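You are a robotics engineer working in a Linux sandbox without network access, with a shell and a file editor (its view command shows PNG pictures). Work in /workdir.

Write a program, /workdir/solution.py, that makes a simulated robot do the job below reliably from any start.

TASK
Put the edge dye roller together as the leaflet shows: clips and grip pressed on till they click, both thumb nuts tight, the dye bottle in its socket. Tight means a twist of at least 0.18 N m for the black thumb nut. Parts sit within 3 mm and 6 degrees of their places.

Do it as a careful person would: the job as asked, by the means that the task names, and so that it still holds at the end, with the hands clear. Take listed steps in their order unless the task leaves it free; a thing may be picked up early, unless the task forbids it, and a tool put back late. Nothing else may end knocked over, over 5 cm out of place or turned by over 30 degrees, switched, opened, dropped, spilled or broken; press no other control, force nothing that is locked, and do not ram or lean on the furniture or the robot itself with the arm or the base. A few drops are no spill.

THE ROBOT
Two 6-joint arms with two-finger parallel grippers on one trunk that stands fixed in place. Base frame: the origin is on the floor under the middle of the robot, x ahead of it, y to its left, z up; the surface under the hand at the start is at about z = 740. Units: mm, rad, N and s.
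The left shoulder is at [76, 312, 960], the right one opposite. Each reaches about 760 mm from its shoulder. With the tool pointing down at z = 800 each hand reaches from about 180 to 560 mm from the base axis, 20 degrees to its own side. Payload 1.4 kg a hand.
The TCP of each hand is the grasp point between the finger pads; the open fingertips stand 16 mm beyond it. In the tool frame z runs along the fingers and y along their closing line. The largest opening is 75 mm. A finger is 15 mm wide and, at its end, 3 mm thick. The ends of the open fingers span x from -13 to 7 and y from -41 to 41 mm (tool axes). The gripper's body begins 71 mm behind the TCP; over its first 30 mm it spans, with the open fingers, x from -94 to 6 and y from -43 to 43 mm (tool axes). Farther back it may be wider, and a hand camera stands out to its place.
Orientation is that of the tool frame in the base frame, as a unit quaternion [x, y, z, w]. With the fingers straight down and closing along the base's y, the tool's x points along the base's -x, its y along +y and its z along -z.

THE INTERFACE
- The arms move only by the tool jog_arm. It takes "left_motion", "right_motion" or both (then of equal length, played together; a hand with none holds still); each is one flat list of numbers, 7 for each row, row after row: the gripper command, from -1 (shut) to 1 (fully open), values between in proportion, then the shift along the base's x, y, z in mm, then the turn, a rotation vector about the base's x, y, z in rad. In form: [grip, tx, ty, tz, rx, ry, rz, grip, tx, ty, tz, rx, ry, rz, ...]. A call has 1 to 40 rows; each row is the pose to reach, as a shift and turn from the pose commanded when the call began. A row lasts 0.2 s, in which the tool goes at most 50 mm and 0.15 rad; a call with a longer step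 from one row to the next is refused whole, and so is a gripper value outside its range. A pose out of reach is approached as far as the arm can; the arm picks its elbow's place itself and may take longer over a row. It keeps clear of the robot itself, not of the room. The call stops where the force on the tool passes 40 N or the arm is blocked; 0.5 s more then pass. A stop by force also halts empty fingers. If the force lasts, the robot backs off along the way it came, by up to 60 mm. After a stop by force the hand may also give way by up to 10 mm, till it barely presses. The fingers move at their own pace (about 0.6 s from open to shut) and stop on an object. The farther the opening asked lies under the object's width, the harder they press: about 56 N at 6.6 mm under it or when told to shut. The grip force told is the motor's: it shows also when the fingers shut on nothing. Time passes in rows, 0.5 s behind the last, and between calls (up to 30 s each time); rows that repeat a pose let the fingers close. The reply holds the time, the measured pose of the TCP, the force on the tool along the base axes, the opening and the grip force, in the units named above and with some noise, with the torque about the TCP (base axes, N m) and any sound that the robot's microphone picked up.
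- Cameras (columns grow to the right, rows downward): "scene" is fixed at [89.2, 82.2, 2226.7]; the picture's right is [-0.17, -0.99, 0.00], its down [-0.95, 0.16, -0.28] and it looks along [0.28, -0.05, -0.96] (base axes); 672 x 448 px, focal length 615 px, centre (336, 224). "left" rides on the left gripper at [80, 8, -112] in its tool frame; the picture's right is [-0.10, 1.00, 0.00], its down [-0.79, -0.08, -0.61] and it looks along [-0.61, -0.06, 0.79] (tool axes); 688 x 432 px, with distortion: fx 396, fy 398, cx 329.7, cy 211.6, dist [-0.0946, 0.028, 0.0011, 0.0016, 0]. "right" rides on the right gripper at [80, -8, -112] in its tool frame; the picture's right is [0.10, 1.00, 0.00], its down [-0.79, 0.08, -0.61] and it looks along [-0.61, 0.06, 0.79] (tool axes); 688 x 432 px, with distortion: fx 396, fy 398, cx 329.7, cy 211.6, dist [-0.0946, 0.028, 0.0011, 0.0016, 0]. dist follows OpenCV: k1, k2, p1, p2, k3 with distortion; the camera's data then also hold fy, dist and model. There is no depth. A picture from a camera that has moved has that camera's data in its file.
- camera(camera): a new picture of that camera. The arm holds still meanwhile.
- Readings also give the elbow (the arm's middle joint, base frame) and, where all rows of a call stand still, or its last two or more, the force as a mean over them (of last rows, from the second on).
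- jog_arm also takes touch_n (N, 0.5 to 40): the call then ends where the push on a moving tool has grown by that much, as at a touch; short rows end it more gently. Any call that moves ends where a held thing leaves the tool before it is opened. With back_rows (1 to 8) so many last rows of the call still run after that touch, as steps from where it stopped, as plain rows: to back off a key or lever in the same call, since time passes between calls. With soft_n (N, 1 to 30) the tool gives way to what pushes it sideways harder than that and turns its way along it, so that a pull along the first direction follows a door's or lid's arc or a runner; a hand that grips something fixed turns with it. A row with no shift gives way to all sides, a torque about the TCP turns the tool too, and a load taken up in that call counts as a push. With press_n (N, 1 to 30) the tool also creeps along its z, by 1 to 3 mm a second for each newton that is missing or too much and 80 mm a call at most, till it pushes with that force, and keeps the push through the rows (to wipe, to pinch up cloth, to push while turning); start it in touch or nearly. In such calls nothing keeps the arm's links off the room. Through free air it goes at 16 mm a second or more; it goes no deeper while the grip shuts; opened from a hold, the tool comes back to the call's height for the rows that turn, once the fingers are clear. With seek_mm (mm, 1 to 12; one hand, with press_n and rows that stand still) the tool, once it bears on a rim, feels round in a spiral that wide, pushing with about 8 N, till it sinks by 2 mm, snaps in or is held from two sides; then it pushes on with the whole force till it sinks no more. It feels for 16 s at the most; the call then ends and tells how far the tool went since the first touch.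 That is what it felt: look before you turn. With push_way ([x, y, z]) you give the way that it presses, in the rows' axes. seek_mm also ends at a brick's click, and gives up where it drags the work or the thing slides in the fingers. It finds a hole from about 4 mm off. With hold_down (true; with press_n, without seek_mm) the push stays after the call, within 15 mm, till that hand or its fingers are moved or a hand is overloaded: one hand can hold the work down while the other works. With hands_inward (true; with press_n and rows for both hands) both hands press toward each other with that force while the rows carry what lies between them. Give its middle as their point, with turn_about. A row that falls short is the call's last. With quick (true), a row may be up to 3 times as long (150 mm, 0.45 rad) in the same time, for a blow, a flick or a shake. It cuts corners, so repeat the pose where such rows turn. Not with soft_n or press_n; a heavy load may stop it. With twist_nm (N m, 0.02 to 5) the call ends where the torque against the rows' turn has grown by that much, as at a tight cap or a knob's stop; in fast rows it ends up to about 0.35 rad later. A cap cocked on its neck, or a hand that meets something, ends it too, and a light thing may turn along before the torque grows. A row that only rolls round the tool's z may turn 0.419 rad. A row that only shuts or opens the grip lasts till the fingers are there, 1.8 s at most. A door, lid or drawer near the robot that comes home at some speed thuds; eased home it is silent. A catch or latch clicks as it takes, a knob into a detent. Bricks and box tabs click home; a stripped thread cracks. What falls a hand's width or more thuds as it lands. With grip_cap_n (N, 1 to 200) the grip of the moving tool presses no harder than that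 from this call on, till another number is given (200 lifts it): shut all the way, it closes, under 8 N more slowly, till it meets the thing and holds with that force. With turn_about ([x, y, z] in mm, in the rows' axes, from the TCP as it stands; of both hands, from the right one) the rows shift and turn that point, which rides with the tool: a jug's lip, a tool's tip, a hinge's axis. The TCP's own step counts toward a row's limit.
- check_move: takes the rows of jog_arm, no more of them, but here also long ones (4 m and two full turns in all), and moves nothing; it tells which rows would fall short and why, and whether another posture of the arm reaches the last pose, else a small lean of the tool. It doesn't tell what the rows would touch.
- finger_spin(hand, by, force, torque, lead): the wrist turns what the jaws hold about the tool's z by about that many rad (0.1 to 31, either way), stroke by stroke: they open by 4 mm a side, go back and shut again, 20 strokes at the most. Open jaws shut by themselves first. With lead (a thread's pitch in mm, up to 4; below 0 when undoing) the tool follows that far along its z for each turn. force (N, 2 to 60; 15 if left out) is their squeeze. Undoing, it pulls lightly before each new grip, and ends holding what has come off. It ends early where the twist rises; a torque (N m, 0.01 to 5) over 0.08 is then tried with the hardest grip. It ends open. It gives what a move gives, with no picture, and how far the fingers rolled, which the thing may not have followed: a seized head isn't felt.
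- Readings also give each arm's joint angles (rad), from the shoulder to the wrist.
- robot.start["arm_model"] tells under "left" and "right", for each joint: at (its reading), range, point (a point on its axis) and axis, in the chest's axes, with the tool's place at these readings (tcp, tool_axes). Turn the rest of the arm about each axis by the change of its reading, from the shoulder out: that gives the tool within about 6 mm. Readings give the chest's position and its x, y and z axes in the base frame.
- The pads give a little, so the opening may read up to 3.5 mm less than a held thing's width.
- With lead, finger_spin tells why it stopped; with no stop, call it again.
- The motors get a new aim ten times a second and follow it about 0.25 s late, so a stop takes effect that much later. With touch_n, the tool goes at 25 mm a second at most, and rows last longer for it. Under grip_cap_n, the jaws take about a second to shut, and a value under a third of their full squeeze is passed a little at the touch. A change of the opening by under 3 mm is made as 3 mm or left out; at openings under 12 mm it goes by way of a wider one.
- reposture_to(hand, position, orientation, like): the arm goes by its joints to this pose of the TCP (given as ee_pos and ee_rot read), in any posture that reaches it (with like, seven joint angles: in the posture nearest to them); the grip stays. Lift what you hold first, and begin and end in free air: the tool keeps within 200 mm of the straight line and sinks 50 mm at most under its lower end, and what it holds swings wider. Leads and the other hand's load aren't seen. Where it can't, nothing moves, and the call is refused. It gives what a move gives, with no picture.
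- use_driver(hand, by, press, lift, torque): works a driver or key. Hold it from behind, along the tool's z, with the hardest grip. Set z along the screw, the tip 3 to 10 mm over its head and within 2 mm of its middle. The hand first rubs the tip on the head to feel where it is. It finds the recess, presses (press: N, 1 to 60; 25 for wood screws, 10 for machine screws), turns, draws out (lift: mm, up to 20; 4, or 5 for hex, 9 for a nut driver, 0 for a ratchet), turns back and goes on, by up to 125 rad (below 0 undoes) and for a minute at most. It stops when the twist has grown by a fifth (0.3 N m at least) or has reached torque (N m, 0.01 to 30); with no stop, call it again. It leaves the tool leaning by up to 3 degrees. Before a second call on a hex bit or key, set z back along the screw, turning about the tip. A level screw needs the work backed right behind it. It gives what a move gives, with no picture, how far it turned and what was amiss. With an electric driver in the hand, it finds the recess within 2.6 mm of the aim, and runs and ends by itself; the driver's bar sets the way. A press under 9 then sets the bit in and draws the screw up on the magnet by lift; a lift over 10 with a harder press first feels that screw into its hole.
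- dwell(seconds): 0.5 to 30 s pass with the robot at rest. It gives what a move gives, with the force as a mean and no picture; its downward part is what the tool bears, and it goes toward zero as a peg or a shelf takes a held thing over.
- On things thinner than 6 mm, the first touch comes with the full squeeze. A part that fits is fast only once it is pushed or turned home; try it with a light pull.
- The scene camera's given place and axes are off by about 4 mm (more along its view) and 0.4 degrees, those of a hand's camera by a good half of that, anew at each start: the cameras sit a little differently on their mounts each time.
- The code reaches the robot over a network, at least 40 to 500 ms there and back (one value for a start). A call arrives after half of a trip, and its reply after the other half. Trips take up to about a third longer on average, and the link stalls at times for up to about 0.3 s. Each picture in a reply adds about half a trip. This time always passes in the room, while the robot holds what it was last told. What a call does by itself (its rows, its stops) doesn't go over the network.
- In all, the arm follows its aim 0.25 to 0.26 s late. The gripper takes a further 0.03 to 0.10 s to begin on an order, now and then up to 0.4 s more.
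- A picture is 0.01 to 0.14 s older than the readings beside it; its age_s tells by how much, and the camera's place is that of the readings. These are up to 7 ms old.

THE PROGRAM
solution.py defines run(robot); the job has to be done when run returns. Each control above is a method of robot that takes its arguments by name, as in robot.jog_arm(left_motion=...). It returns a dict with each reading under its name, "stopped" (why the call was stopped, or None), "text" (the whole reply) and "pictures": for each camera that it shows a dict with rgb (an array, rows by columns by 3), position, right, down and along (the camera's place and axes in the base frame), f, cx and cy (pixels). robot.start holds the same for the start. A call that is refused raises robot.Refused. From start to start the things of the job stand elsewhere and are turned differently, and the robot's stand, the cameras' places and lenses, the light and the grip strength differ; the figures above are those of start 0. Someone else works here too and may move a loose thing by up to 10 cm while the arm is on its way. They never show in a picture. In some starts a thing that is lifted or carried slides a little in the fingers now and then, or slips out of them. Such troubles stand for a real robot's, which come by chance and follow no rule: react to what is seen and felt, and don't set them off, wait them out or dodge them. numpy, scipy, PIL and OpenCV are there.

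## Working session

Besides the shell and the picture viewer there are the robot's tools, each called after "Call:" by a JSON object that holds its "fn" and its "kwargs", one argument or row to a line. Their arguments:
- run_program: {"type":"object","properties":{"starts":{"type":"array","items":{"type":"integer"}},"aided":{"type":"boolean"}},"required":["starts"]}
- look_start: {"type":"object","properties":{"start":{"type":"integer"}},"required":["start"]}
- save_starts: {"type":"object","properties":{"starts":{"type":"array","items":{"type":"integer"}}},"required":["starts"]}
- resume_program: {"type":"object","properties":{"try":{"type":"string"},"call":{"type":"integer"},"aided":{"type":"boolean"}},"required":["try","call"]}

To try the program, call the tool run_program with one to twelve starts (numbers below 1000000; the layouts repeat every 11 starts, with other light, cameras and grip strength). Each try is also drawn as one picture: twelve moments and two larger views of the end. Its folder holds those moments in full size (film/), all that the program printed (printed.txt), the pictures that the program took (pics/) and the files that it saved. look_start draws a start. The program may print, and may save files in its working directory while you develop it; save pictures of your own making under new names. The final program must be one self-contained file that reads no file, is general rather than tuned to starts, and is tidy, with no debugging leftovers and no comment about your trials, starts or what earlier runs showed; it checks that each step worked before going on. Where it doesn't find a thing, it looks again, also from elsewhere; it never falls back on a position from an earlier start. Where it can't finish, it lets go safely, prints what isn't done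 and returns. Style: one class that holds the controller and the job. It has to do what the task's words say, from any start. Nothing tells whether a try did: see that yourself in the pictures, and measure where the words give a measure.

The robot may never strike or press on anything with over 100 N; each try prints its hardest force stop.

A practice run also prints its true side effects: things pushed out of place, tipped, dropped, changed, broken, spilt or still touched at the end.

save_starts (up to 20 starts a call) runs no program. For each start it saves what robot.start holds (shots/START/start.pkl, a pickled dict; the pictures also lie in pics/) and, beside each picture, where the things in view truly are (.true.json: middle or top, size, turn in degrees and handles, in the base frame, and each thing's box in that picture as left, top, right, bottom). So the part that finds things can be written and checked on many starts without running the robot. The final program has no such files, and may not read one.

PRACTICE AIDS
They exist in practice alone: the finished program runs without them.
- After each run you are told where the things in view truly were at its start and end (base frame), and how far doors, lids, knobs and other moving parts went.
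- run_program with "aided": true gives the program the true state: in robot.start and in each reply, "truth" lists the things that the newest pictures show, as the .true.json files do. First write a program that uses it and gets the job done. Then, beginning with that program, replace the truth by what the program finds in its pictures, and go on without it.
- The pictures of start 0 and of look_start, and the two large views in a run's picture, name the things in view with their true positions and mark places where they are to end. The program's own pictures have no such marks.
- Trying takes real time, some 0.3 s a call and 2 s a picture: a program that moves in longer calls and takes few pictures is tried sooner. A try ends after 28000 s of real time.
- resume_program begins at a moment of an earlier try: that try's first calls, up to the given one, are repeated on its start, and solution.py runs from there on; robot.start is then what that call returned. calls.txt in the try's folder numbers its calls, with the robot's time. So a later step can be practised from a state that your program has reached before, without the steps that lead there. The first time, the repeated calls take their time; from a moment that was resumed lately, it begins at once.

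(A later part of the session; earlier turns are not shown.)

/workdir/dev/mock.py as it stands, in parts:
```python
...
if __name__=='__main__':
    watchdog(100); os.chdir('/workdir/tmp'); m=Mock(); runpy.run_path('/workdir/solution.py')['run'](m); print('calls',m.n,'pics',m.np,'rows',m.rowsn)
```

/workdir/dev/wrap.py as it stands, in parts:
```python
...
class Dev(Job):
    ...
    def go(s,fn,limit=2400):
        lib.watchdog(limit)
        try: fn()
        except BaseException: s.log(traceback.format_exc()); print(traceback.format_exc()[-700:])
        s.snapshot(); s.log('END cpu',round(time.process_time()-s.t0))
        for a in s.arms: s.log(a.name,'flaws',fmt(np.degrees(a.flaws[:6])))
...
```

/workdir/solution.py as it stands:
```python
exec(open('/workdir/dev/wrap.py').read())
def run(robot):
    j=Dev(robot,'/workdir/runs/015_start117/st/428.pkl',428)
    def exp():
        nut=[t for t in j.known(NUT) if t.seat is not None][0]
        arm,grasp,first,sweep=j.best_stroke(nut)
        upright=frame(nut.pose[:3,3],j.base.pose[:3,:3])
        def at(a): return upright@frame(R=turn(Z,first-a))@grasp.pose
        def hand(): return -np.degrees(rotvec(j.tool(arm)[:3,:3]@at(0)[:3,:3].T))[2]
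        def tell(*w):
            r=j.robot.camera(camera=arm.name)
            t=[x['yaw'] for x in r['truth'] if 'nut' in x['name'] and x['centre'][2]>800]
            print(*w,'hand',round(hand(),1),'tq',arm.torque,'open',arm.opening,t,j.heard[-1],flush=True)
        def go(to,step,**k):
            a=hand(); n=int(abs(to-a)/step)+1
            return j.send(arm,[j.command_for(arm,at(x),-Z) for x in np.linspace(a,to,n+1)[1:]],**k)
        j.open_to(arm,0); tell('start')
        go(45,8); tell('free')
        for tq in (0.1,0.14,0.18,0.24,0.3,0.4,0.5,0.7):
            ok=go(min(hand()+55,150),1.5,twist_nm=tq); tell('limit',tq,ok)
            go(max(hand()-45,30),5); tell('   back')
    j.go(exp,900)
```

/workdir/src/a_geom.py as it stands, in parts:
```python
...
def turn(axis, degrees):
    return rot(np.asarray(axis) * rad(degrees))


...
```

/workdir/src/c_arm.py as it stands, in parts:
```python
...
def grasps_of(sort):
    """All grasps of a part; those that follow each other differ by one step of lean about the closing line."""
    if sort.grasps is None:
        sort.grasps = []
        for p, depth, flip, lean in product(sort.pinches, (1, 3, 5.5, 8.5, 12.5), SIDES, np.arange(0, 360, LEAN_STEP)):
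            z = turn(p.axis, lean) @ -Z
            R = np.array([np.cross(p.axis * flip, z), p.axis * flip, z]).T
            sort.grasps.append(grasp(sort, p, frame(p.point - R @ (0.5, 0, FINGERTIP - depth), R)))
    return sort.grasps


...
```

```bash
cd /workdir && sed -n 700,1105p src/e_job.py
```

```text
        self.check_hold(thing)

    def unload(self, thing):
        """Counts a held part as standing where it is."""
        arm = thing.arm
        rows = self.riding(self.pose_of(thing), arm) + self.relative(arm, thing)
        thing.pose, thing.arm, arm.load = self.pose_of(thing), None, None
        self.tie(thing, rows, doubt(0.8, 0.8, 1.2, 1.2))

    def let_go(self, arm, thing):
        """Takes the push off, opens the fingers and draws them away from a part."""
        if thing.arm:
            self.unload(thing)
        tool = self.tool(arm)
        if arm.asked == 0:
            self.send(arm, line_to(arm.aim, arm.read, 15))
            self.open_to(arm, self.opening_round(thing, tool, arm.opening + 1, RELEASE_GAP))
        self.creep(arm, within_reach(arm.shoulder, self.over(thing, tool)))
        self.stand_off(arm, self.planned(arm), 35)
        self.open_to(arm, WIDEST)

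    def touch_down(self, thing):
        """Lowers a held part till it bears on something, and leaves it there to be found anew."""
        arm = thing.arm
        for _ in range(30):
            before = self.tool(arm)[2, 3]
            self.creep(arm, shifted(self.planned(arm), -6 * Z), pace=2)
            if self.tool(arm)[2, 3] - self.planned(arm)[2, 3] > 3.5 and before - self.tool(arm)[2, 3] < 3:
                break
        self.let_go(arm, thing)
        self.hints[thing.sort.name] = [thing.pose]
        self.forget(thing)

    def set_down(self, thing, goal):
        arm = thing.arm
        self.travel(arm, self.raised(arm, shifted(goal @ inv(thing.pose), 20 * Z)))
        self.check_hold(thing, slide=2)
        self.settle(arm, self.raised(arm, goal @ inv(thing.pose)), within=2)
        self.touch_down(thing)

    def put_aside(self, thing):
        """Brings a part, held or not, to a free place on the table."""
        if thing.arm:
            self.draw_out(thing)
            self.check_hold(thing, slide=3)
        move = self.plan(thing, 0, aside=True)
        if not thing.arm:
            if move is None:
                raise RuntimeError(f'the {thing.sort.name} cannot be reached')
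            self.pick(move)
        self.set_down(thing, move.goal if move else thing.origin)

    def best_hook(self, thing, arm):
        """Where the shut fingers can get behind a part, and the pull from there; None if there is no such place."""
        middle, points, others = carry(thing.pose, thing.sort.middle), skin(0), self.maps(thing)
        azimuth, floor = heading(middle - arm.shoulder), lowest(thing.sort.form, thing.pose)
        hooks = []
        for veer in (0, -30, 30, -60, 60):
            way = turn(Z, azimuth + veer) @ -X
            passage = np.array([shifted(thing.pose, way * RAKE * s + 4 * Z) for s in (0.4, 0.7, 1)])
            if not clearance(others, passage, thing.sort.form.rows[:, 0]).all():
                continue
            for pitch, roll, behind in product(range(10, 66, 5), range(-90, 91, 45), range(6, 70, 3)):
                R = aimed(azimuth, pitch, roll)
                tip = middle - way * behind - R @ (-2, 0, FINGERTIP)
                pose = frame(np.r_[tip[:2], floor + 4.2 - (FINGER_SKIN * (1, 0, 1) @ R[2]).min() + 2 * abs(R[2, 1])], R)
                hooks.append((pose, way * RAKE, abs(veer) / 30 + behind / 10 + self.rng.uniform(0, self.setbacks / 2)))
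        if not hooks:
            return None
        poses, pulls, costs = (np.array(each) for each in zip(*hooks))
        stations = [poses + np.pad(pulls[..., None] * s, ((0, 0), (0, 1), (3, 0))) for s in (0, 0.5, 1)]
        free = np.min([clearance(maps, each, points) for maps, each in zip((self.maps(), others, others), stations)], 0)
        room = np.min([self.room(arm, each) for each in stations], axis=0)
        costs = np.where((free > 1) & (room > 0.03), costs + 4 / np.maximum(free, 1) + 0.1 / np.abs(room), np.inf)
        return (poses[costs.argmin()], pulls[costs.argmin()]) if np.isfinite(costs.min()) else None

    def rake(self, thing):
        """Draws a part that no hand can take a little nearer, and leaves it to be found anew."""
        arm = min(self.arms, key=lambda each: norm(thing.pose[:3, 3] - each.shoulder))
        hook = self.best_hook(thing, arm)
        if hook is None:
            self.lose(thing, 'cannot be brought to its place')
        pose, pull = inv(thing.pose) @ hook[0], hook[1]
        self.note('rake', thing, 0, arm.name, hook[0][:3, 2].round(2), hook[0][:3, 1].round(2), pull.round())
        arm.asked = WIDEST
        self.stand_off(arm, shifted(thing.pose @ pose, 25 * Z), 60)
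        self.expect(arm, thing, SEEN)
        self.open_to(arm, 0)
        self.travel(arm, self.raised(arm, thing.pose @ pose))
        self.look(arm, thing)
        self.settle(arm, self.raised(arm, thing.pose @ pose))
        self.creep(arm, thing.pose @ pose)
        self.settle(arm, thing.pose @ pose, within=2)
        self.creep(arm, shifted(thing.pose @ pose, pull), pace=4)
        self.creep(arm, within_reach(arm.shoulder, shifted(thing.pose @ pose, 0.9 * pull + 40 * Z)), pace=5)
        self.hints[thing.sort.name] = [shifted(thing.pose, 0.9 * pull)]
        self.forget(thing)

    def back_off(self):
        """Frees the empty hands after a mishap, and lifts them clear."""
        for arm in self.arms:
            if not arm.load and not arm.parked:
                if arm.asked < arm.opening - 0.5:
                    self.open_to(arm, arm.opening + 2 * PICK_GAP)
                self.rise(arm, 35)

    # ------------------------------------------------------------ fitting
    # The cameras bring a part to within a millimetre or two of its way in; the rest is done by touch.

    def entering(self, move, height, aside=ORIGIN, twist=0.0):
        """The tool pose that holds a part at some height before its seat."""
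        sort = move.thing.sort
        return (self.seat_pose(sort, move.seat) @ frame(aside - height * sort.way, turn(sort.way, twist))
                @ move.end_spin @ inv(move.thing.pose))

    def check_aim(self, move, slide):
        self.check_hold(move.thing, self.base, *self.hosts(move.thing.sort, move.seat), slide=slide)

    def line_up(self, move):
        """Brings a held part just before its way in."""
        thing, arm, maps = move.thing, move.arm, self.maps()
        self.check_aim(move, slide=2)
        for _ in range(3):
            home = shifted(self.entering(move, thing.sort.stop + thing.sort.drop), 2.5 * Z)
            if self.room(arm, home) < -0.02 or not clearance(maps, home[None], skin(arm.opening))[0]:
                raise RuntimeError(f'the {thing.sort.name} lies badly in the fingers')
            self.settle(arm, self.entering(move, thing.sort.entry + 6), within=1.1)
            self.check_aim(move, slide=0.3)
            if norm(np.r_[self.before_seat(thing, move.seat)[1], self.off_seat(thing, move.seat)[3:] * 40]) < 1.5:
                break
        self.note('lined up', thing, move.seat)

    def lower(self, move, aside):
        """Lets a part in by short steps till it bears on something; gives the height at which it does."""
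        height = self.before_seat(move.thing, move.seat)[0]
        for _ in range(8):
            push = 0.4 * self.way_in(move.thing.sort) * (height < move.thing.sort.entry - 2)
            self.creep(move.arm, self.entering(move, height - 5, aside), pace=1.5, push=push)
            before, height = height, self.before_seat(move.thing, move.seat)[0]
            self.note('lower', move.thing, move.seat)
            if height > before - 1.5 or height < -5:
                break
        return height

    def peck(self, move, level, aim, twist, force):
        """Lifts a part off the rim that it rests on, shifts it and bears down again."""
        way, aside = self.way_in(move.thing.sort), self.before_seat(move.thing, move.seat)[1]
        self.rock_through(move.arm, (self.entering(move, level + 1.5, aside), ORIGIN, 3),
                          (self.entering(move, level + 1.5, aim, twist), ORIGIN, 3),
                          (self.entering(move, level, aim, twist), 0.4 * way, 3),
                          (self.entering(move, level - 0.5, aim, twist), force * way, 4))
        self.note('peck', move.thing, move.seat, aim.round(1), float(force))

    def is_caught(self, move, level):
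        """Whether a part, moved to and fro under a light push, is held from both sides."""
        sort, ends = move.thing.sort, []
        aside = self.before_seat(move.thing, move.seat)[1] * (0, 1, 1)
        for side in SIDES:
            self.rock_through(move.arm, (self.entering(move, level, aside + 6 * side * X), 0.8 * self.way_in(sort), 7))
            ends.append(self.before_seat(move.thing, move.seat)[1][0])
        self.rock_through(move.arm, (self.entering(move, level, aside + np.mean(ends) * X), 0.8 * self.way_in(sort), 4))
        self.note('wiggle', move.thing, move.seat, np.round(ends, 1), float(ends[1] - ends[0]))
        return ends[1] - ends[0] < 2 * sort.slack[0] + 4

    def feel_in(self, move):
        """Lets a lined-up part in; where it lands on a rim, tries the likeliest places round about."""
        thing, sort = move.thing, move.thing.sort
        across = np.array([X, np.cross(sort.way, X)])
        takes = np.exp(-0.5 * np.square((PECKS[:, None] - PECKS) / sort.slack).sum(axis=2))
        odds = np.exp(-0.5 * np.square(norm(PECKS, axis=1) / 1.7))
        level, drift, deep = np.inf, ORIGIN, sort.stop + sort.drop + 5
        for step in range(15):
            height, aside = self.before_seat(thing, move.seat)
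            if height < level - 1.3 or height < deep - 0.5 < level:
                level = self.lower(move, aside * (step > 0))
                if level < deep and (sort not in (TROUGH, CLIP, NUT) or self.is_caught(move, level)):
                    here = self.entering(move, *self.before_seat(thing, move.seat))
                    self.rock_through(move.arm, (here, 3 * self.way_in(sort), 6), (here, 0.5 * self.way_in(sort), 4))
                    self.note('in', thing, move.seat, step)
                    return True
                continue
            level = min(level, height)
            odds *= 1 - 0.9 * takes[norm(PECKS - across @ aside, axis=1).argmin()]
            aim = PECKS[(takes @ odds).argmax()] @ across
            self.peck(move, level, aim - drift, 0.5 * (step % 3 - 1), 3.5 if level < sort.entry - 5 else 2)
            drift = np.clip(drift + 0.4 * (self.before_seat(thing, move.seat)[1] - aim), -3, 3)
        return False

    def slide(self, arm, length):
        """Shifts what the fingers hold along the base's y, pushing harder while it lags."""
        way, force = self.base.pose[:3, 1], 0.0
        goal = shifted(self.tool(arm), way * length)
        for _ in range(9):
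            self.rock_through(arm, (goal, way * force, 4), (goal, way * force, 2), (goal, ORIGIN, 3))
            left = (goal - self.tool(arm))[:3, 3] @ way
            self.note('slide', None, 0, float(length), float(force), float(left))
            if abs(left) < 0.7:
                break
            force = np.clip(force * (force * left > 0) + 0.3 * left + 0.2 * np.sign(left), -7, 7)

    def bring_midway(self, move):
        """Slides a part that is in its slot to the middle of its play along the base's y."""
        for _ in range(3):
            self.check_aim(move, slide=1)
            off = self.before_seat(move.thing, move.seat)[1][1]
            if abs(off) < 1:
                break
            self.slide(move.arm, -off)

    def press(self, move):
        """Pushes a part on, harder each time; tells whether it was heard to snap."""
        thing, arm = move.thing, move.arm
        for force in thing.sort.press:
            here, push = self.tool(arm), force * self.way_in(thing.sort)
            self.rock_through(arm, (here, push, 9), (here, push, 3), (here, ORIGIN, 5))
            self.note('press', thing, move.seat, force)
            if any(sound in words for words in self.heard for sound in ('snap', 'click')):
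                return True
        return False

    def insert(self, move):
        thing, sort = move.thing, move.thing.sort
        self.travel(move.arm, self.raised(move.arm, self.entering(move, sort.entry + 12)))
        for _ in range(3):
            self.line_up(move)
            self.heard = []
            if self.feel_in(move):
                if sort in (WIPER, CLIP):
                    self.bring_midway(move)
                if not sort.press or self.press(move):
                    return
            self.draw_out(thing)
        raise RuntimeError(f'the {sort.name} does not go in')

    def count_in(self, thing, seat):
        """Takes a part as fitted; it and those before it may have come to lie anywhere within their play."""
        thing.seat, self.setbacks = seat, 0
        for each in self.things:
            if each.seat is not None:
                sort, due = each.sort, self.base.pose @ each.sort.seats[each.seat]
                each.pose = nudged(each.pose, -misplacement(sort, each.pose, due) * (1, 1, sort is not NUT, 1, 1, 1))
                self.tie(each, self.riding(each.pose, self.base), sort.play)

    def sits(self, view, thing, seat):
        """Whether a picture shows a part in its seat as well as anywhere near it; if so, it counts as fitted."""
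        sort = thing.sort
        free = self.measure(view, thing)
        height = np.clip(self.before_seat(thing, seat)[0], 0, sort.stop)
        pose = shifted(nudged(thing.pose, -self.off_seat(thing, seat)), -height * self.way_in(sort))
        rows = self.riding(pose, self.base) - self.riding(pose, view.arm)
        fit = align(view.picture, self.camera_of(view.arm), sort.form, pose, sort.play + rows @ self.spread @ rows.T,
                    self.around(view.arm, thing), self.rng)
        self.note('released', thing, seat, f'{free:.2f}', f'{fit.agreement:.2f}' if fit else None, fit and misplacement(sort, fit.pose, pose)[:3].round(1))
        if not fit or fit.agreement < max(SEEN - 0.05, free - 0.05):
            return False
        off = np.abs(misplacement(sort, fit.pose, pose)[:3])
        if (off > (2.5, 1.9 if sort is WIPER else 2.8, 3.5 if sort is NUT else 1.5)).any():
            return False
        self.count_in(thing, seat)
        self.measure(view, thing)
        return True

    # ------------------------------------------------------------ the nuts

    def best_stroke(self, nut):
        """The arm and grasp that allow a long and easy turn of a nut, with that turn's first angle and its length."""
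        grasps = [g for g in grasps_of(NUT) if g.pinch is NUT.pinches[0]]
        costs = self.grasp_costs(NUT, grasps, [self.seat_pose(NUT, nut.seat)], self.maps(nut), RELEASE_GAP + 1, 8)[0]
        best = (np.inf,)
        for count in range(2, 14):
            worst = np.max([np.roll(costs, k, axis=2) for k in range(count + 1)], axis=0)
            best = min(best, (worst.min() - 6 * np.log(count), *np.unravel_index(worst.argmin(), worst.shape), count))
        if not np.isfinite(best[0]):
            raise RuntimeError('the nut cannot be turned')
        _, a, g, first, count = best
        return self.arms[a], grasps[g], first * 15, count * 15

    def tighten(self, nut):
        """Screws a nut down, stroke by stroke, till a firm twist stops two of them, the second at once."""
        arm, grasp, first, sweep = self.best_stroke(nut)
        self.note('strokes', nut, nut.seat, arm.name, first, sweep, angle(grasp.pose[:3, 2], -Z))
        nut.pose = frame(nut.pose[:3, 3], self.base.pose[:3, :3] @ turn(Z, first))
        self.close_in(arm, nut, grasp.pose, grasp.pinch.width)
        turned, stops, lag = 0.0, 0, ORIGIN
        wide = grasp.pinch.width + 2 * RELEASE_GAP + 2
        for stroke in range(3600 // sweep):
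            upright = frame(nut.pose[:3, 3], self.base.pose[:3, :3])
            angles = np.arange(0, 31, 2) if stops else np.r_[0, sweep * eased(rad(sweep) * 300, 42)]
            path = [upright @ frame(R=turn(Z, first - a)) @ grasp.pose for a in angles]
            self.open_to(arm, 0, [self.command_for(arm, pose, -Z) for pose in path[1:]], twist_nm=FIRM_TWIST)
            stops = stops + 1 if 'torque' in self.halt else 0
            if abs(arm.opening - grasp.pinch.width) > 4:
                raise RuntimeError('the fingers have come off the nut')
            done = int(np.argmin([distance(self.tool(arm), pose) for pose in path]))
            turned += angles[done]
            self.note('stroke', nut, nut.seat, stroke, stops, float(turned), arm.torque, arm.force, gap(self.tool(arm), path[done])[:3].round(1))
            if stops == 2:
                break
            nut.pose = shifted(nut.pose, -Z * np.clip(self.before_seat(nut, nut.seat)[0], 0, angles[done] / 360))
            self.open_to(arm, wide, [self.command_for(arm, shifted(pose, -lag)) for pose in path[done::-1]])
            lag = np.clip(lag + 0.6 * gap(self.tool(arm), path[0])[:3], -5, 5)
            if stroke % 4 == 0:
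                self.loosen(nut, doubt(0, 0.7, 0, 0))
                self.look(arm, self.base, nut)
        else:
            self.lose(nut, 'does not get tight')
        self.open_to(arm, wide)
        self.let_go(arm, nut)
        self.loosen(nut, doubt(0.3, 1.5, 0.5, 0))
        self.look(arm, self.base, nut)
        self.note('tight', nut, nut.seat, float(turned), nut.agreement)
        if turned < 4 * 360 and self.before_seat(nut, nut.seat)[0] > 4:
            raise RuntimeError('the nut binds above its seat')
        nut.tight = True

    # ------------------------------------------------------------ the order of the work

    def make_room(self, thing, seat):
        """Puts aside a loose part that keeps the hands from another one, or else draws that one nearer."""
        ends = (thing.pose, self.seat_pose(thing.sort, seat))
        others = [(min(norm((other.pose - end)[:3, 3]) for end in ends), other)
                  for sort in LOOSE for other in self.loose(sort) if other is not thing]
        for away, other in sorted(others, key=lambda pair: pair[0]):
            if away < 250 and self.plan(thing, seat, without=other):
                return self.put_aside(other)
        self.rake(thing)

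    def install(self, sort):
        """Brings a part of a sort to a free seat, or to the table where it has to be taken another way."""
        taken = {thing.seat for thing in self.known(sort)}
        pairs = [(thing, seat) for thing in self.loose(sort) for seat in range(len(sort.seats)) if seat not in taken]
        for thing, seat in pairs:
            if not sort.press and self.is_at(thing, seat, sort.stop + 4):
                view = self.go_and_look(carry(thing.pose, sort.middle), self.base, away=210, side=1, but=thing)
                if self.sits(view, thing, seat):
                    return
        moves = [move for move in (self.plan(*pair) for pair in pairs) if move]
        if not moves:
            return self.make_room(*pairs[0])
        move = min(moves, key=lambda m: m.cost)
        thing = move.thing
        self.pick(move)
        if move.seat is None:
            return self.set_down(thing, move.goal)
        self.insert(move)
        self.unload(thing)
        if sort.press:
            self.count_in(thing, move.seat)
        self.let_go(move.arm, thing)
        if not sort.press and not self.sits(self.look(move.arm, self.base, but=thing), thing, move.seat):
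            raise RuntimeError(f'the {sort.name} does not seem to sit')

    def lies_on_base(self, thing):
        corners = carry(inv(self.base.pose) @ thing.pose, thing.sort.form.corners)
        return thing.seat is None and (np.abs(corners[:, :2]) < (82, 102)).all(axis=1).any()

    def next_chore(self):
        """What the state of the work calls for first, as words, a method and its subject; None when all is done."""
        for arm in self.arms:
            if arm.load:
                return f'put the {arm.load.sort.name} down', self.put_aside, arm.load
        for sort in FIXTURES + LOOSE + STEPS:
            if len(self.known(sort)) < max(1, len(sort.seats)):
                return f'find the {sort.name}', self.find, sort
        for nut in self.known(NUT):
            if nut.seat is not None and not nut.tight:
                return 'tighten the nut', self.tighten, nut
        to_fit = [sort for sort in STEPS if self.loose(sort)]
        for sort in to_fit[1:]:
            for thing in filter(self.lies_on_base, self.known(sort)):
                return f'take the {sort.name} off the base', self.put_aside, thing
        return (f'fit the {to_fit[0].name}', self.install, to_fit[0]) if to_fit else None

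    def work(self):
        """Does chore after chore, and takes each up anew after a mishap, till all is done or one won't succeed."""
        effort = Counter()
        while (chore := self.next_chore()) and effort[chore[0]] < PATIENCE:
            words, method, subject = chore
            self.note(words, None, 0)
            effort[words] += 1
            try:
                method(subject)
            except (RuntimeError, self.robot.Refused) as mishap:
                print(f'While trying to {words}: {mishap}.')
                self.note('MISHAP', None, 0, mishap)
                effort[words] += 5 if method == self.find else 1
                self.setbacks += 1
                self.back_off()
        if chore:
            left = [sort.name for sort in STEPS
                    if sum(t.seat is not None and (t.tight or sort is not NUT) for t in self.known(sort)) < len(sort.seats)]
            print(f'Could not {chore[0]}. Not done: {", ".join(left)}.')
        self.stand_clear()

    def stand_clear(self):
        for arm in sorted(self.arms, key=lambda each: each.load is None):
            try:
                if arm.load:
                    self.touch_down(arm.load)
                self.park(arm)
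            except (RuntimeError, self.robot.Refused) as mishap:
                print(f'While clearing the hands: {mishap}.')


def run(robot):
    Job(robot).work()
```

```bash
cd /workdir && python3 - <<'E'
import re
p='src/c_arm.py'; s=open(p).read()
s=s.replace("z = turn(p.axis, lean) @ -Z","z = turn(p.axis, lean) @ -(X if p.axis is Z else Z)")
open(p,'w').write(s)
E
cat tmp/t23.py; cat tmp/t6.py; cat dev/wrap.py; cat dev/sim.py
```

```text
exec(open('/workdir/dev/wrap.py').read())
def load(run,n):
    j=restore(run,n); j.note=lambda *a:None
    for t in j.things: t.tight=False
    return j
def tell(j,t,seat=0,steps=4):
    for i in range(steps):
        t0=time.time(); m=j.plan(t,seat)
        if m is None:
            arm=min(j.arms,key=lambda e:norm(t.pose[:3,3]-e.shoulder)); h=j.best_hook(t,arm)
            print('   no plan; hook',h and (pf(h[0]),fmt(h[0][:3,2],2),fmt(h[0][:3,1],2),fmt(h[1],0)),f'{time.time()-t0:.1f}s')
            if h is None: return
            t.pose=shifted(t.pose,h[1]*0.9); continue
        T=t.pose@m.spin@m.grasp.pose; G=m.goal@m.grasp.pose
        print(f'   {m.arm.name} seat {m.seat} cost {m.cost:.1f} w {m.grasp.pinch.width} z',fmt(T[:3,2],2),'->',fmt(G[:3,2],2),pf(m.goal),f'{time.time()-t0:.1f}s')
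        if m.seat is not None: return
        t.pose=m.goal
if __name__=='__main__':
    import re
    L=open('/workdir/runs/015_start113/log.txt').read(); n=int(re.search(r'\[(\d+) \d+s\] LOST clip cannot',L).group(1))-1
    for p in ((716,112),(735,-150),(745,-200),(765,300),(700,30)):
        j=load('015_start113',n); t=j.loose(CLIP)[0]; seat=1-[c.seat for c in j.known(CLIP) if c.seat is not None][0]
        t.pose=shifted(t.pose,np.r_[p-carry(t.pose,CLIP.middle)[:2],0]); print('clip',pf(t.pose),round(min(norm((t.pose[:3,3]-a.shoulder)[:2]) for a in j.arms))); tell(j,t,seat)
    for yaw,p in ((0,(520,420,748.3)),(90,(560,420,748.3)),(180,(540,420,748.3)),(40,(400,-20,740))):
        j=load('015_start116',186); t=j.loose(WIPER)[0]; t.pose=resting(WIPER,turn(Z,yaw)@turn(Y,90),np.array(p,float)); t.pose=shifted(t.pose,Z*0.2); print('wiper',pf(t.pose)); tell(j,t)
    j=load('015_start117',345); t=j.known(PLATE)[0]; t.seat=None; t.arm=None; j.arms[0].load=j.arms[1].load=None; t.pose=resting(PLATE,turn(Z,30),np.array((380,-60,740.))); print('plate'); tell(j,t)
exec(open('/workdir/dev/sim.py').read().split("if __name__")[0])
for st in map(int,sys.argv[1:]):
    j=Job(Sim(st)); o=f'L{st}'; t0=time.time()
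    for s,M in layout(st): j.add(s,M,doubt(1,1,1,1))
    b=j.things[0].pose
    for t in list(j.things):
        if t.sort in LOOSE and j.lies_on_base(t):
            m=j.plan(t,0,aside=True); o+=f' aside {t.sort.name} '+('NONE' if m is None else f'{m.cost:.0f}')
            j.forget(t); j.add(t.sort,resting(t.sort,LEVEL,np.r_[m.goal[:2,3] if m else (330,200),740.]),doubt(1,1,1,1))
    for sort in STEPS:
        for _ in range(len(sort.seats)):
            o+=f' {sort.name[:3]}:'
            for k in range(4):
                taken={t.seat for t in j.known(sort)}; pairs=[(t,q) for t in j.loose(sort) for q in range(len(sort.seats)) if q not in taken]
                ms=[m for m in (j.plan(*p) for p in pairs) if m]
                if not ms: o+='NONE'; t,seat=pairs[0]; t.pose=j.seat_pose(sort,seat); break
                m=min(ms,key=lambda m:m.cost); t,seat=m.thing,m.seat
                T=m.goal@m.grasp.pose; o+=f'{m.arm.name[0]}{m.cost:.0f}/{angle(T[:3,2],-Z):.0f}'+(f's{fmt(np.degrees(rotvec(m.skew)),0)}' if m.skew is not SKEWS[0] else ''); t.pose=m.goal
                if m.seat is not None: break
                o+='>'; R=min(stances(sort,2,False),key=lambda R:norm(rotvec(nearest_spin(sort,frame(R=R),t.pose)[:3,:3]@t.pose[:3,:3].T))); t.pose=resting(sort,R,np.r_[carry(t.pose,sort.middle)[:2],740])
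            t.seat=seat
            if sort is NUT:
                try: a,g,f,sw=j.best_stroke(t); o+=f'[{a.name[0]}{sw}/{angle(g.pose[:3,2],-Z):.0f}]'
                except RuntimeError: o+='[NOSTROKE]'
            if sort is GRIP:
                m=j.plan(j.known(ROLLER)[0],0); o+='[cen '+('NONE' if m is None else f'{m.cost:.0f} {m.seat}')+']'
    print(o,round(time.time()-t0),flush=True)
"""dev wrapper: logging, snapshots, resume"""
exec(open('/workdir/dev/env.py').read())
import io,copy,traceback
KINDS={k.name:k for k in FIXTURES+STEPS}
class P(pickle.Pickler):
    def persistent_id(s,o):
        if isinstance(o,Record) and hasattr(o,'spins') and KINDS.get(o.name) is o: return o.name
class U(pickle.Unpickler):
    def persistent_load(s,n): return KINDS[n]
def dumps(o):
    b=io.BytesIO(); P(b).dump(o); return b.getvalue()
def loads(b): return U(io.BytesIO(b)).load()
class Spy:
    def __init__(s,r,n=0): s.r=r; s.n=n; s.start=r.start; s.Refused=r.Refused; s.clock=r.start.get('clock',0); s.truth=r.start.get('truth'); s.job=None
    def __getattr__(s,name):
        def f(**k):
            if s.job is not None: s.job.snapshot()
            s.n+=1; r=getattr(s.r,name)(**k); s.clock=r.get('clock',s.clock); s.truth=r.get('truth',s.truth)
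            if name=='camera' and s.job is not None:
                p=r['pictures'][k['camera']]; pickle.dump((dict(p,rgb=cv2.imencode('.png',p['rgb'],[cv2.IMWRITE_PNG_COMPRESSION,1])[1]),k['camera']),open(f'st/p{s.n}.pkl','wb'))
            if name!='camera':
                x=[l for l in r['text'].split('\n') if l and not l.startswith(('left_','right_','chest','clock','left joints','right joints','stops so far'))]
                if x: s.job.log('   !!',' / '.join(x)[:330])
                pickle.dump((s.n,name,k,{a:b for a,b in r.items() if a not in('pictures','truth')}),s.job.mvf); s.job.mvf.flush()
            return r
        return f
SKIP=('robot','logf','mvf','overview','reply','t0')
def fmt(v,d=1): return '('+' '.join(f'{x:.{d}f}' for x in np.ravel(v))+')'
def tw(t): return fmt(t[:3])+fmt(np.degrees(t[3:]))
def pf(M): return fmt(M[:3,3])+fmt(Rotation.from_matrix(M[:3,:3]).as_euler('ZYX',degrees=True))
class Dev(Job):
    def __init__(s,robot,state=None,n=0):
        s.logf=open('log.txt','w'); s.mvf=open('mv.pkl','wb'); os.makedirs('st',exist_ok=True); s.t0=time.process_time(); s.line=[]
        spy=Spy(robot,n)
        if state is None: Job.__init__(s,spy)
        else:
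            s.__dict__.update(loads(open(state,'rb').read())); s.robot=spy; s.overview=None; s.line=[]
        spy.job=s
    def log(s,*a):
        s.flush(); print(f'[{s.robot.n} {s.robot.clock:.0f}s]',*a,file=s.logf,flush=True)
    def flush(s):
        if s.line: l=s.line; s.line=[]; print('      ',' '.join(l),file=s.logf,flush=True)
    def snapshot(s):
        open(f'st/{s.robot.n}.pkl','wb').write(dumps({k:v for k,v in s.__dict__.items() if k not in SKIP}))
    def snap(s,arm):
        v=Job.snap(s,arm); s.flush(); s.line=[f'pic{s.robot.n} {arm.name[0]}']; return v
    def measure(s,view,thing,*k):
        def rel(): return inv(s.tool(view.arm))@s.pose_of(thing)
        a=rel(); r=Job.measure(s,view,thing,*k); d=in_axes(s.tool(view.arm))@gap(rel(),a)
        s.line.append(f'{thing.sort.name[:7]}:{r:.2f}{fmt(d[:3])}{np.degrees(norm(d[3:])):.1f}' ); return r
    def search_wider(s,view,thing,d):
        a=inv(s.tool(view.arm))@s.pose_of(thing); Job.search_wider(s,view,thing,d); d=in_axes(s.tool(view.arm))@gap(inv(s.tool(view.arm))@s.pose_of(thing),a)
        s.line.append(f'WIDE:{thing.agreement:.2f}{fmt(d[:3])}{np.degrees(norm(d[3:])):.1f}')
    def recognise(s,view,sort,spot,reach,*k):
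        f=Job.recognise(s,view,sort,spot,reach,*k)
        s.log('recognise',sort.name,fmt(spot,0),reach,*((f'{f.score:.2f}',pf(f.fit.pose),'askew'*int(f.own_doubt[2,2]>1)) if f else ())); return f
    def find(s,sort):
        Job.find(s,sort); t=s.known(sort)[-1]; s.log('FOUND',sort.name,pf(t.pose))
    def note(s,what,thing,seat,*x):
        x=[round(v,2) if isinstance(v,float) else v for v in x]
        if thing is None: return s.log(('== ' if not x else '')+what,*x)
        a=thing.arm; s.log(what,thing.sort.name,seat,tw(s.off_seat(thing,seat)),*x,*(('F',fmt(a.force),'lag',fmt(s.tool(a)[:3,3]-s.planned(a)[:3,3])) if a else ()))
    def pick(s,move):
        thing=move.thing; T=thing.pose@move.spin@move.grasp.pose@move.skew; G=move.goal@move.grasp.pose
        s.log('PICK',thing.sort.name,pf(thing.pose),move.arm.name,'seat',move.seat,f'cost {move.cost:.1f} w {move.grasp.pinch.width} skew {fmt(np.degrees(rotvec(move.skew)),0)} z',fmt(T[:3,2],2),'x',fmt(T[:3,0],2),'-> z',fmt(G[:3,2],2),'x',fmt(G[:3,0],2)); Job.pick(s,move)
        s.log('held',f'open {move.arm.opening}','vs plan',tw(gap(thing.pose@move.grasp.pose,np.eye(4))))
    def lose(s,thing,why):
        s.log('LOST',thing.sort.name,why); Job.lose(s,thing,why)
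    def go(s,fn,limit=2400):
        lib.watchdog(limit)
        try: fn()
        except BaseException: s.log(traceback.format_exc()); print(traceback.format_exc()[-700:])
        s.snapshot(); s.log('END cpu',round(time.process_time()-s.t0))
        for a in s.arms: s.log(a.name,'flaws',fmt(np.degrees(a.flaws[:6])))
def restore(run,n):
    """the job as it was after call n of a run (offline)"""
    j=Job.__new__(Job); j.__dict__.update(loads(open(f'/workdir/runs/{run}/st/{n}.pkl','rb').read())); return j
def picture(run,k):
    d=f'/workdir/runs/{run}'
    if os.path.exists(f'{d}/st/p{k}.pkl'):
        p,h=pickle.load(open(f'{d}/st/p{k}.pkl','rb')); p['rgb']=cv2.imdecode(p['rgb'],1); return p,h
    calls=[int(l.split()[0]) for l in open(d+'/calls.txt') if 'camera' in l]
    f=[x for x in sorted(glob.glob(d+'/pics/*.json')) if '/000_' not in x and 'true' not in x][calls.index(k)]; p=json.load(open(f)); p={a:(np.array(b) if isinstance(b,list) else b) for a,b in p.items()}
    p['rgb']=cv2.imread(f[:-5]+'.png')[:,:,::-1].copy(); return p,f[:-5].split('_')[-1]
"""offline kinematic mock with a crude renderer; usage: sim.py START [method]"""
exec(open('/workdir/dev/wrap.py').read())
BASES={10:(482.5,199),1:(483,-199),8:(533,-50),6:(534,50),0:(533,-50),2:(533,0),3:(533,-50),4:(533,-50),5:(533,-50),7:(583,50),9:(533,50)}
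def layout(st):
    f=f'/workdir/dev/layout{st}.pkl'
    if os.path.exists(f): return [[KINDS[n],M] for n,M in pickle.load(open(f,'rb'))]
    T=json.load(open(f'/workdir/shots/{st}/pics/000_scene.true.json'))['things']; W=[[BASE,frame((*BASES[st],740))]]
    for x in T:
        s=NAMES[x['name']]; R=turn(Z,x['yaw']+90)
        if s is WIPER or s is PLATE:
            b=PARTS_BOARD if s is WIPER else ROLLER_REST; q=[p for r,p in b.riders if r is s][0]
            M=frame(np.r_[(x['centre']-R@np.array(q,float))[:2],740],R); W.append([b,M]); W+=[[r,M@frame(p)] for r,p in b.riders]
        if s in LOOSE:
            if x['tilt']>60: R=R@turn(X,90 if x['tilt']<130 else 180)
            W.append([s,resting(s,R,np.r_[x['centre'][:2],x['foot_top_z'][0]])])
    return W
RAYS={}
def render(p,cam,items):
    h,w=p['rgb'].shape[:2]; key=(p['f'],p['cx'])
    if key not in RAYS:
        r=sight(p,np.eye(4),np.stack(np.meshgrid(np.arange(w),np.arange(h)),-1).reshape(-1,2)).reshape(h,w,3); RAYS[key]=r.astype('f')
    rays=RAYS[key]; im=np.tile(np.float32(TONES['table']),(h,w,1)); zb=np.full((h,w),1e9,'f'); eye=cam[:3,3]
    for form,M in items:
        for so in form.solids:
            C=carry(M,so.corners); px,d=project(p,cam,C)
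            if d.min()<4: continue
            lo=np.clip(px.min(0)-8,0,(w,h)).astype(int); hi=np.clip(px.max(0)+9,0,(w,h)).astype(int)
            if (hi-lo).min()<1: continue
            sl=np.s_[lo[1]:hi[1],lo[0]:hi[0]]; L=inv(M)@cam; n=(so.planes[:,:3]@L[:3,:3]).astype('f')
            slope=rays[sl]@n.T+1e-9; t=-(so.planes[:,:3]@L[:3,3]+so.planes[:,3]).astype('f')/slope
            ent=np.where(slope<0,t,0); k=ent.argmax(-1); e=ent.max(-1); hit=(e<np.where(slope>0,t,1e9).min(-1))&(e<zb[sl])&(e>0)
            tone=np.nan_to_num(np.array(TONES[so.tone],float),nan=150); sh=0.75+0.3*(so.planes[:,:3]@M[:3,:3].T)@unit((0.5,0.3,0.8))
            zb[sl][hit]=e[hit]; im[sl][hit]=sh[k[hit],None]*tone
    return np.clip(cv2.GaussianBlur(im,(0,0),0.8)+rng.normal(size=im.shape)*1.5,0,255).astype(np.uint8)
class Sim:
    class Refused(Exception): pass
    def __init__(s,st):
        s.start=pickle.load(open(f'/workdir/shots/{st}/start.pkl','rb')); s.W=layout(st%11); s.st={k:v for k,v in s.start.items() if k!='pictures'}; s.st['text']=''
        s.cmd={h:lib.pose(s.st,h) for h in('left','right')}; s.mount={h:inv(s.cmd[h])@given_camera(s.start['pictures'][h]) for h in s.cmd}
        s.at=dict(s.cmd); s.held={h:None for h in s.cmd}; s.w={h:75. for h in s.cmd}; s.n=0; s.turns={}
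        s.start=dict(s.start,pictures={h:s.camera(h)['pictures'][h] for h in('left','right','scene')})
    def camera(s,camera):
        p=dict(s.start['pictures'][camera]); items=[(k.form,M) for k,M in s.W]
        if camera=='scene': cam=given_camera(p)
        else:
            cam=s.at[camera]@s.mount[camera]; p.update(position=cam[:3,3],right=cam[:3,0],down=cam[:3,1],along=cam[:3,2]); items+=hand_items(s.at[camera],s.w[camera])[1:]
        p['rgb']=render(p,cam,items); s.n+=1; s.st['clock']+=.3
        return {'pictures':{camera:p},'text':'','stopped':None}
    def seated(s,t): return any(norm((s.W[0][1]@q-t[1])[:3,3])<2 for q in t[0].seats)
    def jog_arm(s,left_motion=None,right_motion=None,**k):
        s.n+=1; s.st=dict(s.st,text='',stopped=None,heard=None)
        for h,m in(('left',left_motion),('right',right_motion)):
            if m is None: continue
            m=np.array(m).reshape(-1,7); assert 0<len(m)<=40 and abs(m[:,0]).max()<=1; M0=prev=s.cmd[h]; s.st['clock']+=len(m)*.2+.8
            for r in m:
                F=nudged(M0,r[1:]); g=gap(F,prev); assert norm(g[:3])<50 and norm(g[3:])<.15,'step'
                if inverse(lib.SH[h],F)[1]<-.03: print('unreachable row',s.n,h,F[:3,3])
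                prev=F; ask=(r[0]+1)*37.5
                if s.held[h] and ask>s.w[h]+1: s.held[h]=None
                if not s.held[h]:
                    if ask<s.w[h]-1:
                        for t in s.W:
                            for q in t[0].pinches:
                                for S in t[0].spins:
                                    L=inv(F)@t[1]@S
                                    if not s.held[h] and abs((L[:3,:3]@q.axis)[1])>.98 and norm(carry(L,q.point)-(0,0,9))<10 and ask<q.width<s.w[h]+1: s.held[h]=(t,inv(F)@t[1]); s.w[h]=q.width-1
                    if not s.held[h]: s.w[h]=ask
                else:
                    t=s.held[h][0]; Jq=jacobian(lib.SH[h],inverse(lib.SH[h],F)[0]); F=nudged(F,-Jq@(Jq[2]*t[0].weight/1000/STIFFNESS)); M=F@s.held[h][1]
                    for seat in t[0].seats:
                        d=(inv(s.W[0][1]@seat)@M)[:3,3]; over=d@t[0].way
                        if t[0] is NUT and norm(d)<40:
                            s.turns[id(t)]=s.turns.get(id(t),0)+('twist_nm' in k)*abs(g[5])/6.283; over+=max(0,6-2*s.turns[id(t)]); s.st[h+'_ft_torque']=[0,0,.6*(s.turns[id(t)]>3)]
                        was=(inv(s.W[0][1]@seat)@t[1])[:3,3]
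                        if norm(np.cross(was,t[0].way))<4 and norm(was)<25:
                            if over>0: F=shifted(F,-t[0].way*over)
                            side=d-t[0].way*(d@t[0].way)
                            if was@t[0].way>-t[0].entry: F=shifted(F,np.clip(side,-.8,.8)-side); F=frame(F[:3,3],F[:3,:3]) if over<3 or t[0] is NUT else shifted(t[1]@inv(s.held[h][1]),0)
                            if over>8 and t[0].press: s.st['heard']='snap'
                    F=shifted(F,Z*max(0,740-lowest(t[0].form,F@s.held[h][1]))); t[1]=F@s.held[h][1]
            s.cmd[h]=prev; s.at[h]=F; s.st[h+'_ee_pos']=list(F[:3,3]); s.st[h+'_ee_rot']=list(Rotation.from_matrix(F[:3,:3]).as_quat()); s.st[h+'_gripper_width']=s.w[h]
        return s.st
if __name__=='__main__':
    st=int(sys.argv[1]); d=f'/workdir/runs/sim{st}'; os.system(f'rm -rf {d}'); os.makedirs(d); os.chdir(d); sim=Sim(st); sim.n=0
    j=Dev(sim)
    j.go(j.work,int(sys.argv[2]) if len(sys.argv)>2 else 550)
```

```bash
cd /workdir && python3 - <<'E'
p='dev/sim.py'; s=open(p).read()
s=s.replace("s.st[h+'_ft_torque']=[0,0,.6*(s.turns[id(t)]>3)]","s.st['stopped']='torque' if 'twist_nm' in k and s.turns[id(t)]>3 else None")
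open(p,'w').write(s)
open('solution.py','w').write("exec(open('/workdir/dev/wrap.py').read())\ndef run(robot):\n    j=Dev(robot); j.go(j.work,3300)\n")
E
(timeout 500 python3 tmp/t23.py > tmp/t23.out 2>&1 &) ; timeout 500 python3 tmp/t6.py 0 1 2 3 4 5 6 7 8 9 10; cat tmp/t23.out; grep -h "stopped\|!!" runs/017*/log.txt | head -8
```

```text
L0 tro:l3/38 che:l2/30 che:l3/45 rol:r1/23 wip:l7/45 cli:l17/30>r3/0 cli:r49/45>l23/45>r5/23 gri:r2/8[cen 1 0] pla:r4/23 fen:r2/30 nut:r1/8[r195/8] nut:r3/45[r90/45] bot:l1/30 21
L1 tro:r6/45 che:l3/53 che:l12/15>r2/15 rol:r1/0 wip:l22/30>r5/8 cli:r3/0 cli:l25/45s(14 4 0)>r2/0 gri:r1/0[cen 1 0] pla:r2/8 fen:r1/15 nut:r1/0[r195/0] nut:r2/38[r150/30] bot:r3/45 10
L2 aside clip 14 tro:l2/30 che:l2/23 che:l2/38 rol:r1/30 wip:l7/38 cli:l5/23 cli:r24/45s(-7 0 0)>r5/23 gri:r3/45[cen 1 0] pla:r4/30 fen:r2/30 nut:l1/8[l195/8] nut:l2/38[l90/45] bot:l14/8>l2/60 12
L3 tro:l3/38 che:l2/30 che:l3/45 rol:r1/23 wip:l7/45 cli:l6/30 cli:l19/38>r3/0 gri:r2/15[cen 1 0] pla:r4/23 fen:r2/23 nut:r2/30[r195/8] nut:r3/45[r90/45] bot:l2/53 8
L4 tro:l20/38>l3/38 che:l2/30 che:l3/45 rol:r1/23 wip:l7/45 cli:l6/30 cli:l35/0>l22/45>r3/0 gri:r2/15[cen 1 0] pla:r4/23 fen:r2/23 nut:r1/8[r195/8] nut:r2/38[r90/45] bot:l1/30 10
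L5 tro:l3/38 che:l2/30 che:l3/45 rol:r1/23 wip:l7/45 cli:l6/30 cli:r25/45s(7 0 0)>r3/0 gri:r2/15[cen 1 0] pla:r4/23 fen:r2/23 nut:r1/8[r195/8] nut:l3/45[r90/45] bot:l3/53 8
L6 aside bottle 14 tro:l2/30 che:l2/15 che:l2/30 rol:l1/38 wip:l6/30 cli:l3/0 cli:r5/38 gri:r3/38[cen 1 0] pla:r6/45 fen:r7/38 nut:r3/45[l195/8] nut:l3/45[l75/38] bot:l1/23 4
L7 tro:l2/30 che:l2/30 che:l2/38 rol:r2/45 wip:l7/38 cli:l5/38 cli:l6/30 gri:r3/33[cen 2 0] pla:r6/53 fen:r4/53 nut:r2/38[l150/30] nut:r17/53>l3/45[l60/45] bot:l2/45 6
L8 tro:l6/30 che:l2/30 che:l3/45 rol:r1/23 wip:l7/45 cli:r3/0 cli:l6/30 gri:r2/15[cen 1 0] pla:r4/23 fen:r2/23 nut:r23/45>l3/68[r90/53] nut:r31/30s(-21 0 -14)>r1/8[r195/8] bot:l1/38 23
L9 tro:l3/23 che:l1/15 che:l2/30 rol:r1/38 wip:l6/30 cli:l6/38 cli:l25/30>l3/0 gri:r3/38[cen 1 0] pla:r6/53 fen:r3/38 nut:l1/0[l195/8] nut:r5/45[l75/38] bot:l1/23 8
L10 tro:l3/38 che:l1/0 che:l1/8 rol:l1/23 wip:l7/23 cli:l2/0 cli:l5/15 gri:r6/45[cen 1 0] pla:l6/53 fen:r12/8>l1/0 nut:l2/23[l195/8] nut:l9/53[l165/23] bot:l0/0 3
<sys>:0: UserWarning: Gimbal lock detected. Setting third angle to zero since it is not possible to uniquely determine all angles.
clip (716.0 112.0 739.8)(64.4 0.0 -0.0) 682
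   no plan; hook ('(732.5 105.2 755.8)(-106.0 0.0 -130.0)', '(0.74 -0.21 -0.64)', '(-0.62 0.18 -0.77)', '(-67 19 0)') 4.4s
   left seat None cost 20.3 w 28 z (0.55 -0.26 -0.79) -> (0.53 -0.30 -0.79) (380.0 133.7 740.0)(60.0 0.0 0.0) 1.9s
   left seat 1 cost 5.6 w 14 z (0.35 0.61 -0.71) -> (0.70 -0.00 -0.71) (524.6 -14.1 793.1)(179.7 -0.3 -0.0) 0.1s
clip (735.0 -150.0 739.8)(64.4 0.0 -0.0) 691
   no plan; hook ('(734.6 -167.5 759.1)(-110.2 32.8 -139.9)', '(0.75 0.17 -0.64)', '(-0.60 0.59 -0.54)', '(-47 52 0)') 3.8s
   right seat None cost 29.7 w 14 z (0.34 0.72 -0.61) -> (0.00 0.71 -0.71) (380.0 132.2 740.5)(-90.0 -7.5 0.0) 2.1s
   right seat 1 cost 5.3 w 14 z (0.00 0.61 -0.79) -> (0.70 -0.00 -0.71) (524.6 -14.1 793.1)(-0.3 0.3 0.0) 0.1s
clip (745.0 -200.0 739.8)(64.4 0.0 -0.0) 692
   no plan; hook ('(743.3 -217.4 759.1)(-114.4 32.8 -139.9)', '(0.76 0.11 -0.64)', '(-0.55 0.63 -0.54)', '(-43 55 0)') 3.6s
   right seat None cost 29.4 w 14 z (0.31 0.64 -0.71) -> (0.00 0.71 -0.71) (380.0 133.7 740.0)(-90.0 0.0 0.0) 2.4s
   left seat 1 cost 4.6 w 14 z (-0.00 -0.71 -0.71) -> (0.70 -0.00 -0.71) (524.6 -14.1 793.1)(179.7 -0.3 -0.0) 0.1s
clip (765.0 300.0 739.8)(64.4 0.0 -0.0) 705
   no plan; hook None 3.3s
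clip (700.0 30.0 739.8)(64.4 0.0 -0.0) 695
   no plan; hook ('(693.9 -14.7 755.8)(-112.9 0.0 -130.0)', '(0.71 -0.30 -0.64)', '(-0.59 0.25 -0.77)', '(-9 69 0)') 3.9s
   left seat None cost 20.4 w 28 z (0.64 -0.31 -0.71) -> (0.61 -0.35 -0.71) (380.0 133.7 740.0)(-120.0 0.0 0.0) 1.8s
   left seat 1 cost 5.6 w 14 z (0.35 0.61 -0.71) -> (0.70 -0.00 -0.71) (524.6 -14.1 793.1)(179.7 -0.3 -0.0) 0.1s
wiper (507.9 420.0 750.8)(0.0 90.0 0.0)
   no plan; hook ('(541.0 411.0 768.8)(-75.4 0.0 -170.0)', '(0.17 0.04 -0.98)', '(-0.95 -0.25 -0.17)', '(-67 19 0)') 1.3s
   no plan; hook ('(480.0 441.7 768.8)(-71.1 0.0 -170.0)', '(0.16 0.06 -0.98)', '(-0.93 -0.32 -0.17)', '(-66 -23 0)') 1.1s
   no plan; hook ('(419.9 412.7 768.8)(108.9 0.0 170.0)', '(0.16 0.06 -0.98)', '(0.93 0.32 0.17)', '(-69 13 0)') 0.9s
   no plan; hook ('(359.1 436.7 769.6)(-109.7 7.1 -172.9)', '(0.16 0.07 -0.98)', '(-0.93 0.35 -0.12)', '(-64 -29 0)') 1.4s
wiper (560.0 407.9 750.8)(90.0 90.0 0.0)
   no plan; hook ('(572.0 424.3 769.0)(141.0 27.0 149.3)', '(0.63 0.15 -0.77)', '(0.36 0.81 0.45)', '(-68 -16 0)') 1.2s
   no plan; hook ('(510.7 409.6 769.0)(141.0 27.0 149.3)', '(0.63 0.15 -0.77)', '(0.36 0.81 0.45)', '(-68 -16 0)') 1.0s
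   no plan; hook ('(444.5 370.9 770.1)(-166.5 30.0 180.0)', '(0.49 0.12 -0.87)', '(-0.23 0.97 0.00)', '(-48 51 0)') 1.3s
   no plan; hook ('(416.3 446.8 769.8)(156.2 10.5 169.3)', '(0.24 0.10 -0.97)', '(0.37 0.91 0.18)', '(-65 -26 0)') 1.2s
wiper (552.1 420.0 750.8)(180.0 90.0 0.0)
   no plan; hook ('(560.9 410.8 768.8)(-76.0 0.0 -170.0)', '(0.17 0.04 -0.98)', '(-0.96 -0.24 -0.17)', '(-67 19 0)') 1.0s
   no plan; hook ('(498.0 430.2 768.8)(-71.9 0.0 -170.0)', '(0.17 0.05 -0.98)', '(-0.94 -0.31 -0.17)', '(-69 14 0)') 0.9s
   no plan; hook ('(438.1 456.6 768.8)(-67.2 0.0 -170.0)', '(0.16 0.07 -0.98)', '(-0.91 -0.38 -0.17)', '(-65 -27 0)') 1.0s
   no plan; hook ('(380.0 432.2 768.8)(-67.2 0.0 -170.0)', '(0.16 0.07 -0.98)', '(-0.91 -0.38 -0.17)', '(-65 -27 0)') 1.2s
wiper (390.7 -27.8 742.5)(40.0 90.0 0.0)
   no plan; hook ('(412.8 -6.9 760.5)(129.5 0.0 170.0)', '(0.13 0.11 -0.98)', '(0.76 0.63 0.17)', '(-54 -45 0)') 1.0s
   no plan; hook ('(364.2 -46.9 760.5)(129.5 0.0 170.0)', '(0.13 0.11 -0.98)', '(0.76 0.63 0.17)', '(-54 -45 0)') 1.2s
   no plan; hook ('(321.3 -86.7 761.3)(-95.1 7.1 -172.9)', '(0.13 0.11 -0.98)', '(-0.99 0.10 -0.12)', '(-54 -45 0)') 1.4s
   no plan; hook None 2.0s
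plate
   no plan; hook ('(379.4 -65.9 761.2)(-94.0 20.7 -157.8)', '(0.40 0.30 -0.87)', '(-0.91 0.20 -0.35)', '(-69 -8 0)') 1.3s
   no plan; hook ('(326.7 -75.1 761.1)(-92.5 7.1 -172.9)', '(0.13 0.12 -0.98)', '(-0.99 0.06 -0.12)', '(-67 22 0)') 0.9s
   no plan; hook None 1.1s
[433 983s]    !! stopped in row 21 (left hand): the torque grew by the amount asked; the commanded pose is now the measured one
[437 996s]    !! stopped in row 31 (left hand): the torque grew by the amount asked; the commanded pose is now the measured one
[441 1012s]    !! stopped in row 33 (left hand): the torque grew by the amount asked; the commanded pose is now the measured one
[445 1025s]    !! stopped in row 34 (left hand): the torque grew by the amount asked; the commanded pose is now the measured one
[449 1039s]    !! stopped in row 35 (left hand): the torque grew by the amount asked; the commanded pose is now the measured one
[453 1052s]    !! stopped in row 37 (left hand): the torque grew by the amount asked; the commanded pose is now the measured one
[457 1067s]    !! stopped in row 37 (left hand): the torque grew by the amount asked; the commanded pose is now the measured one
```

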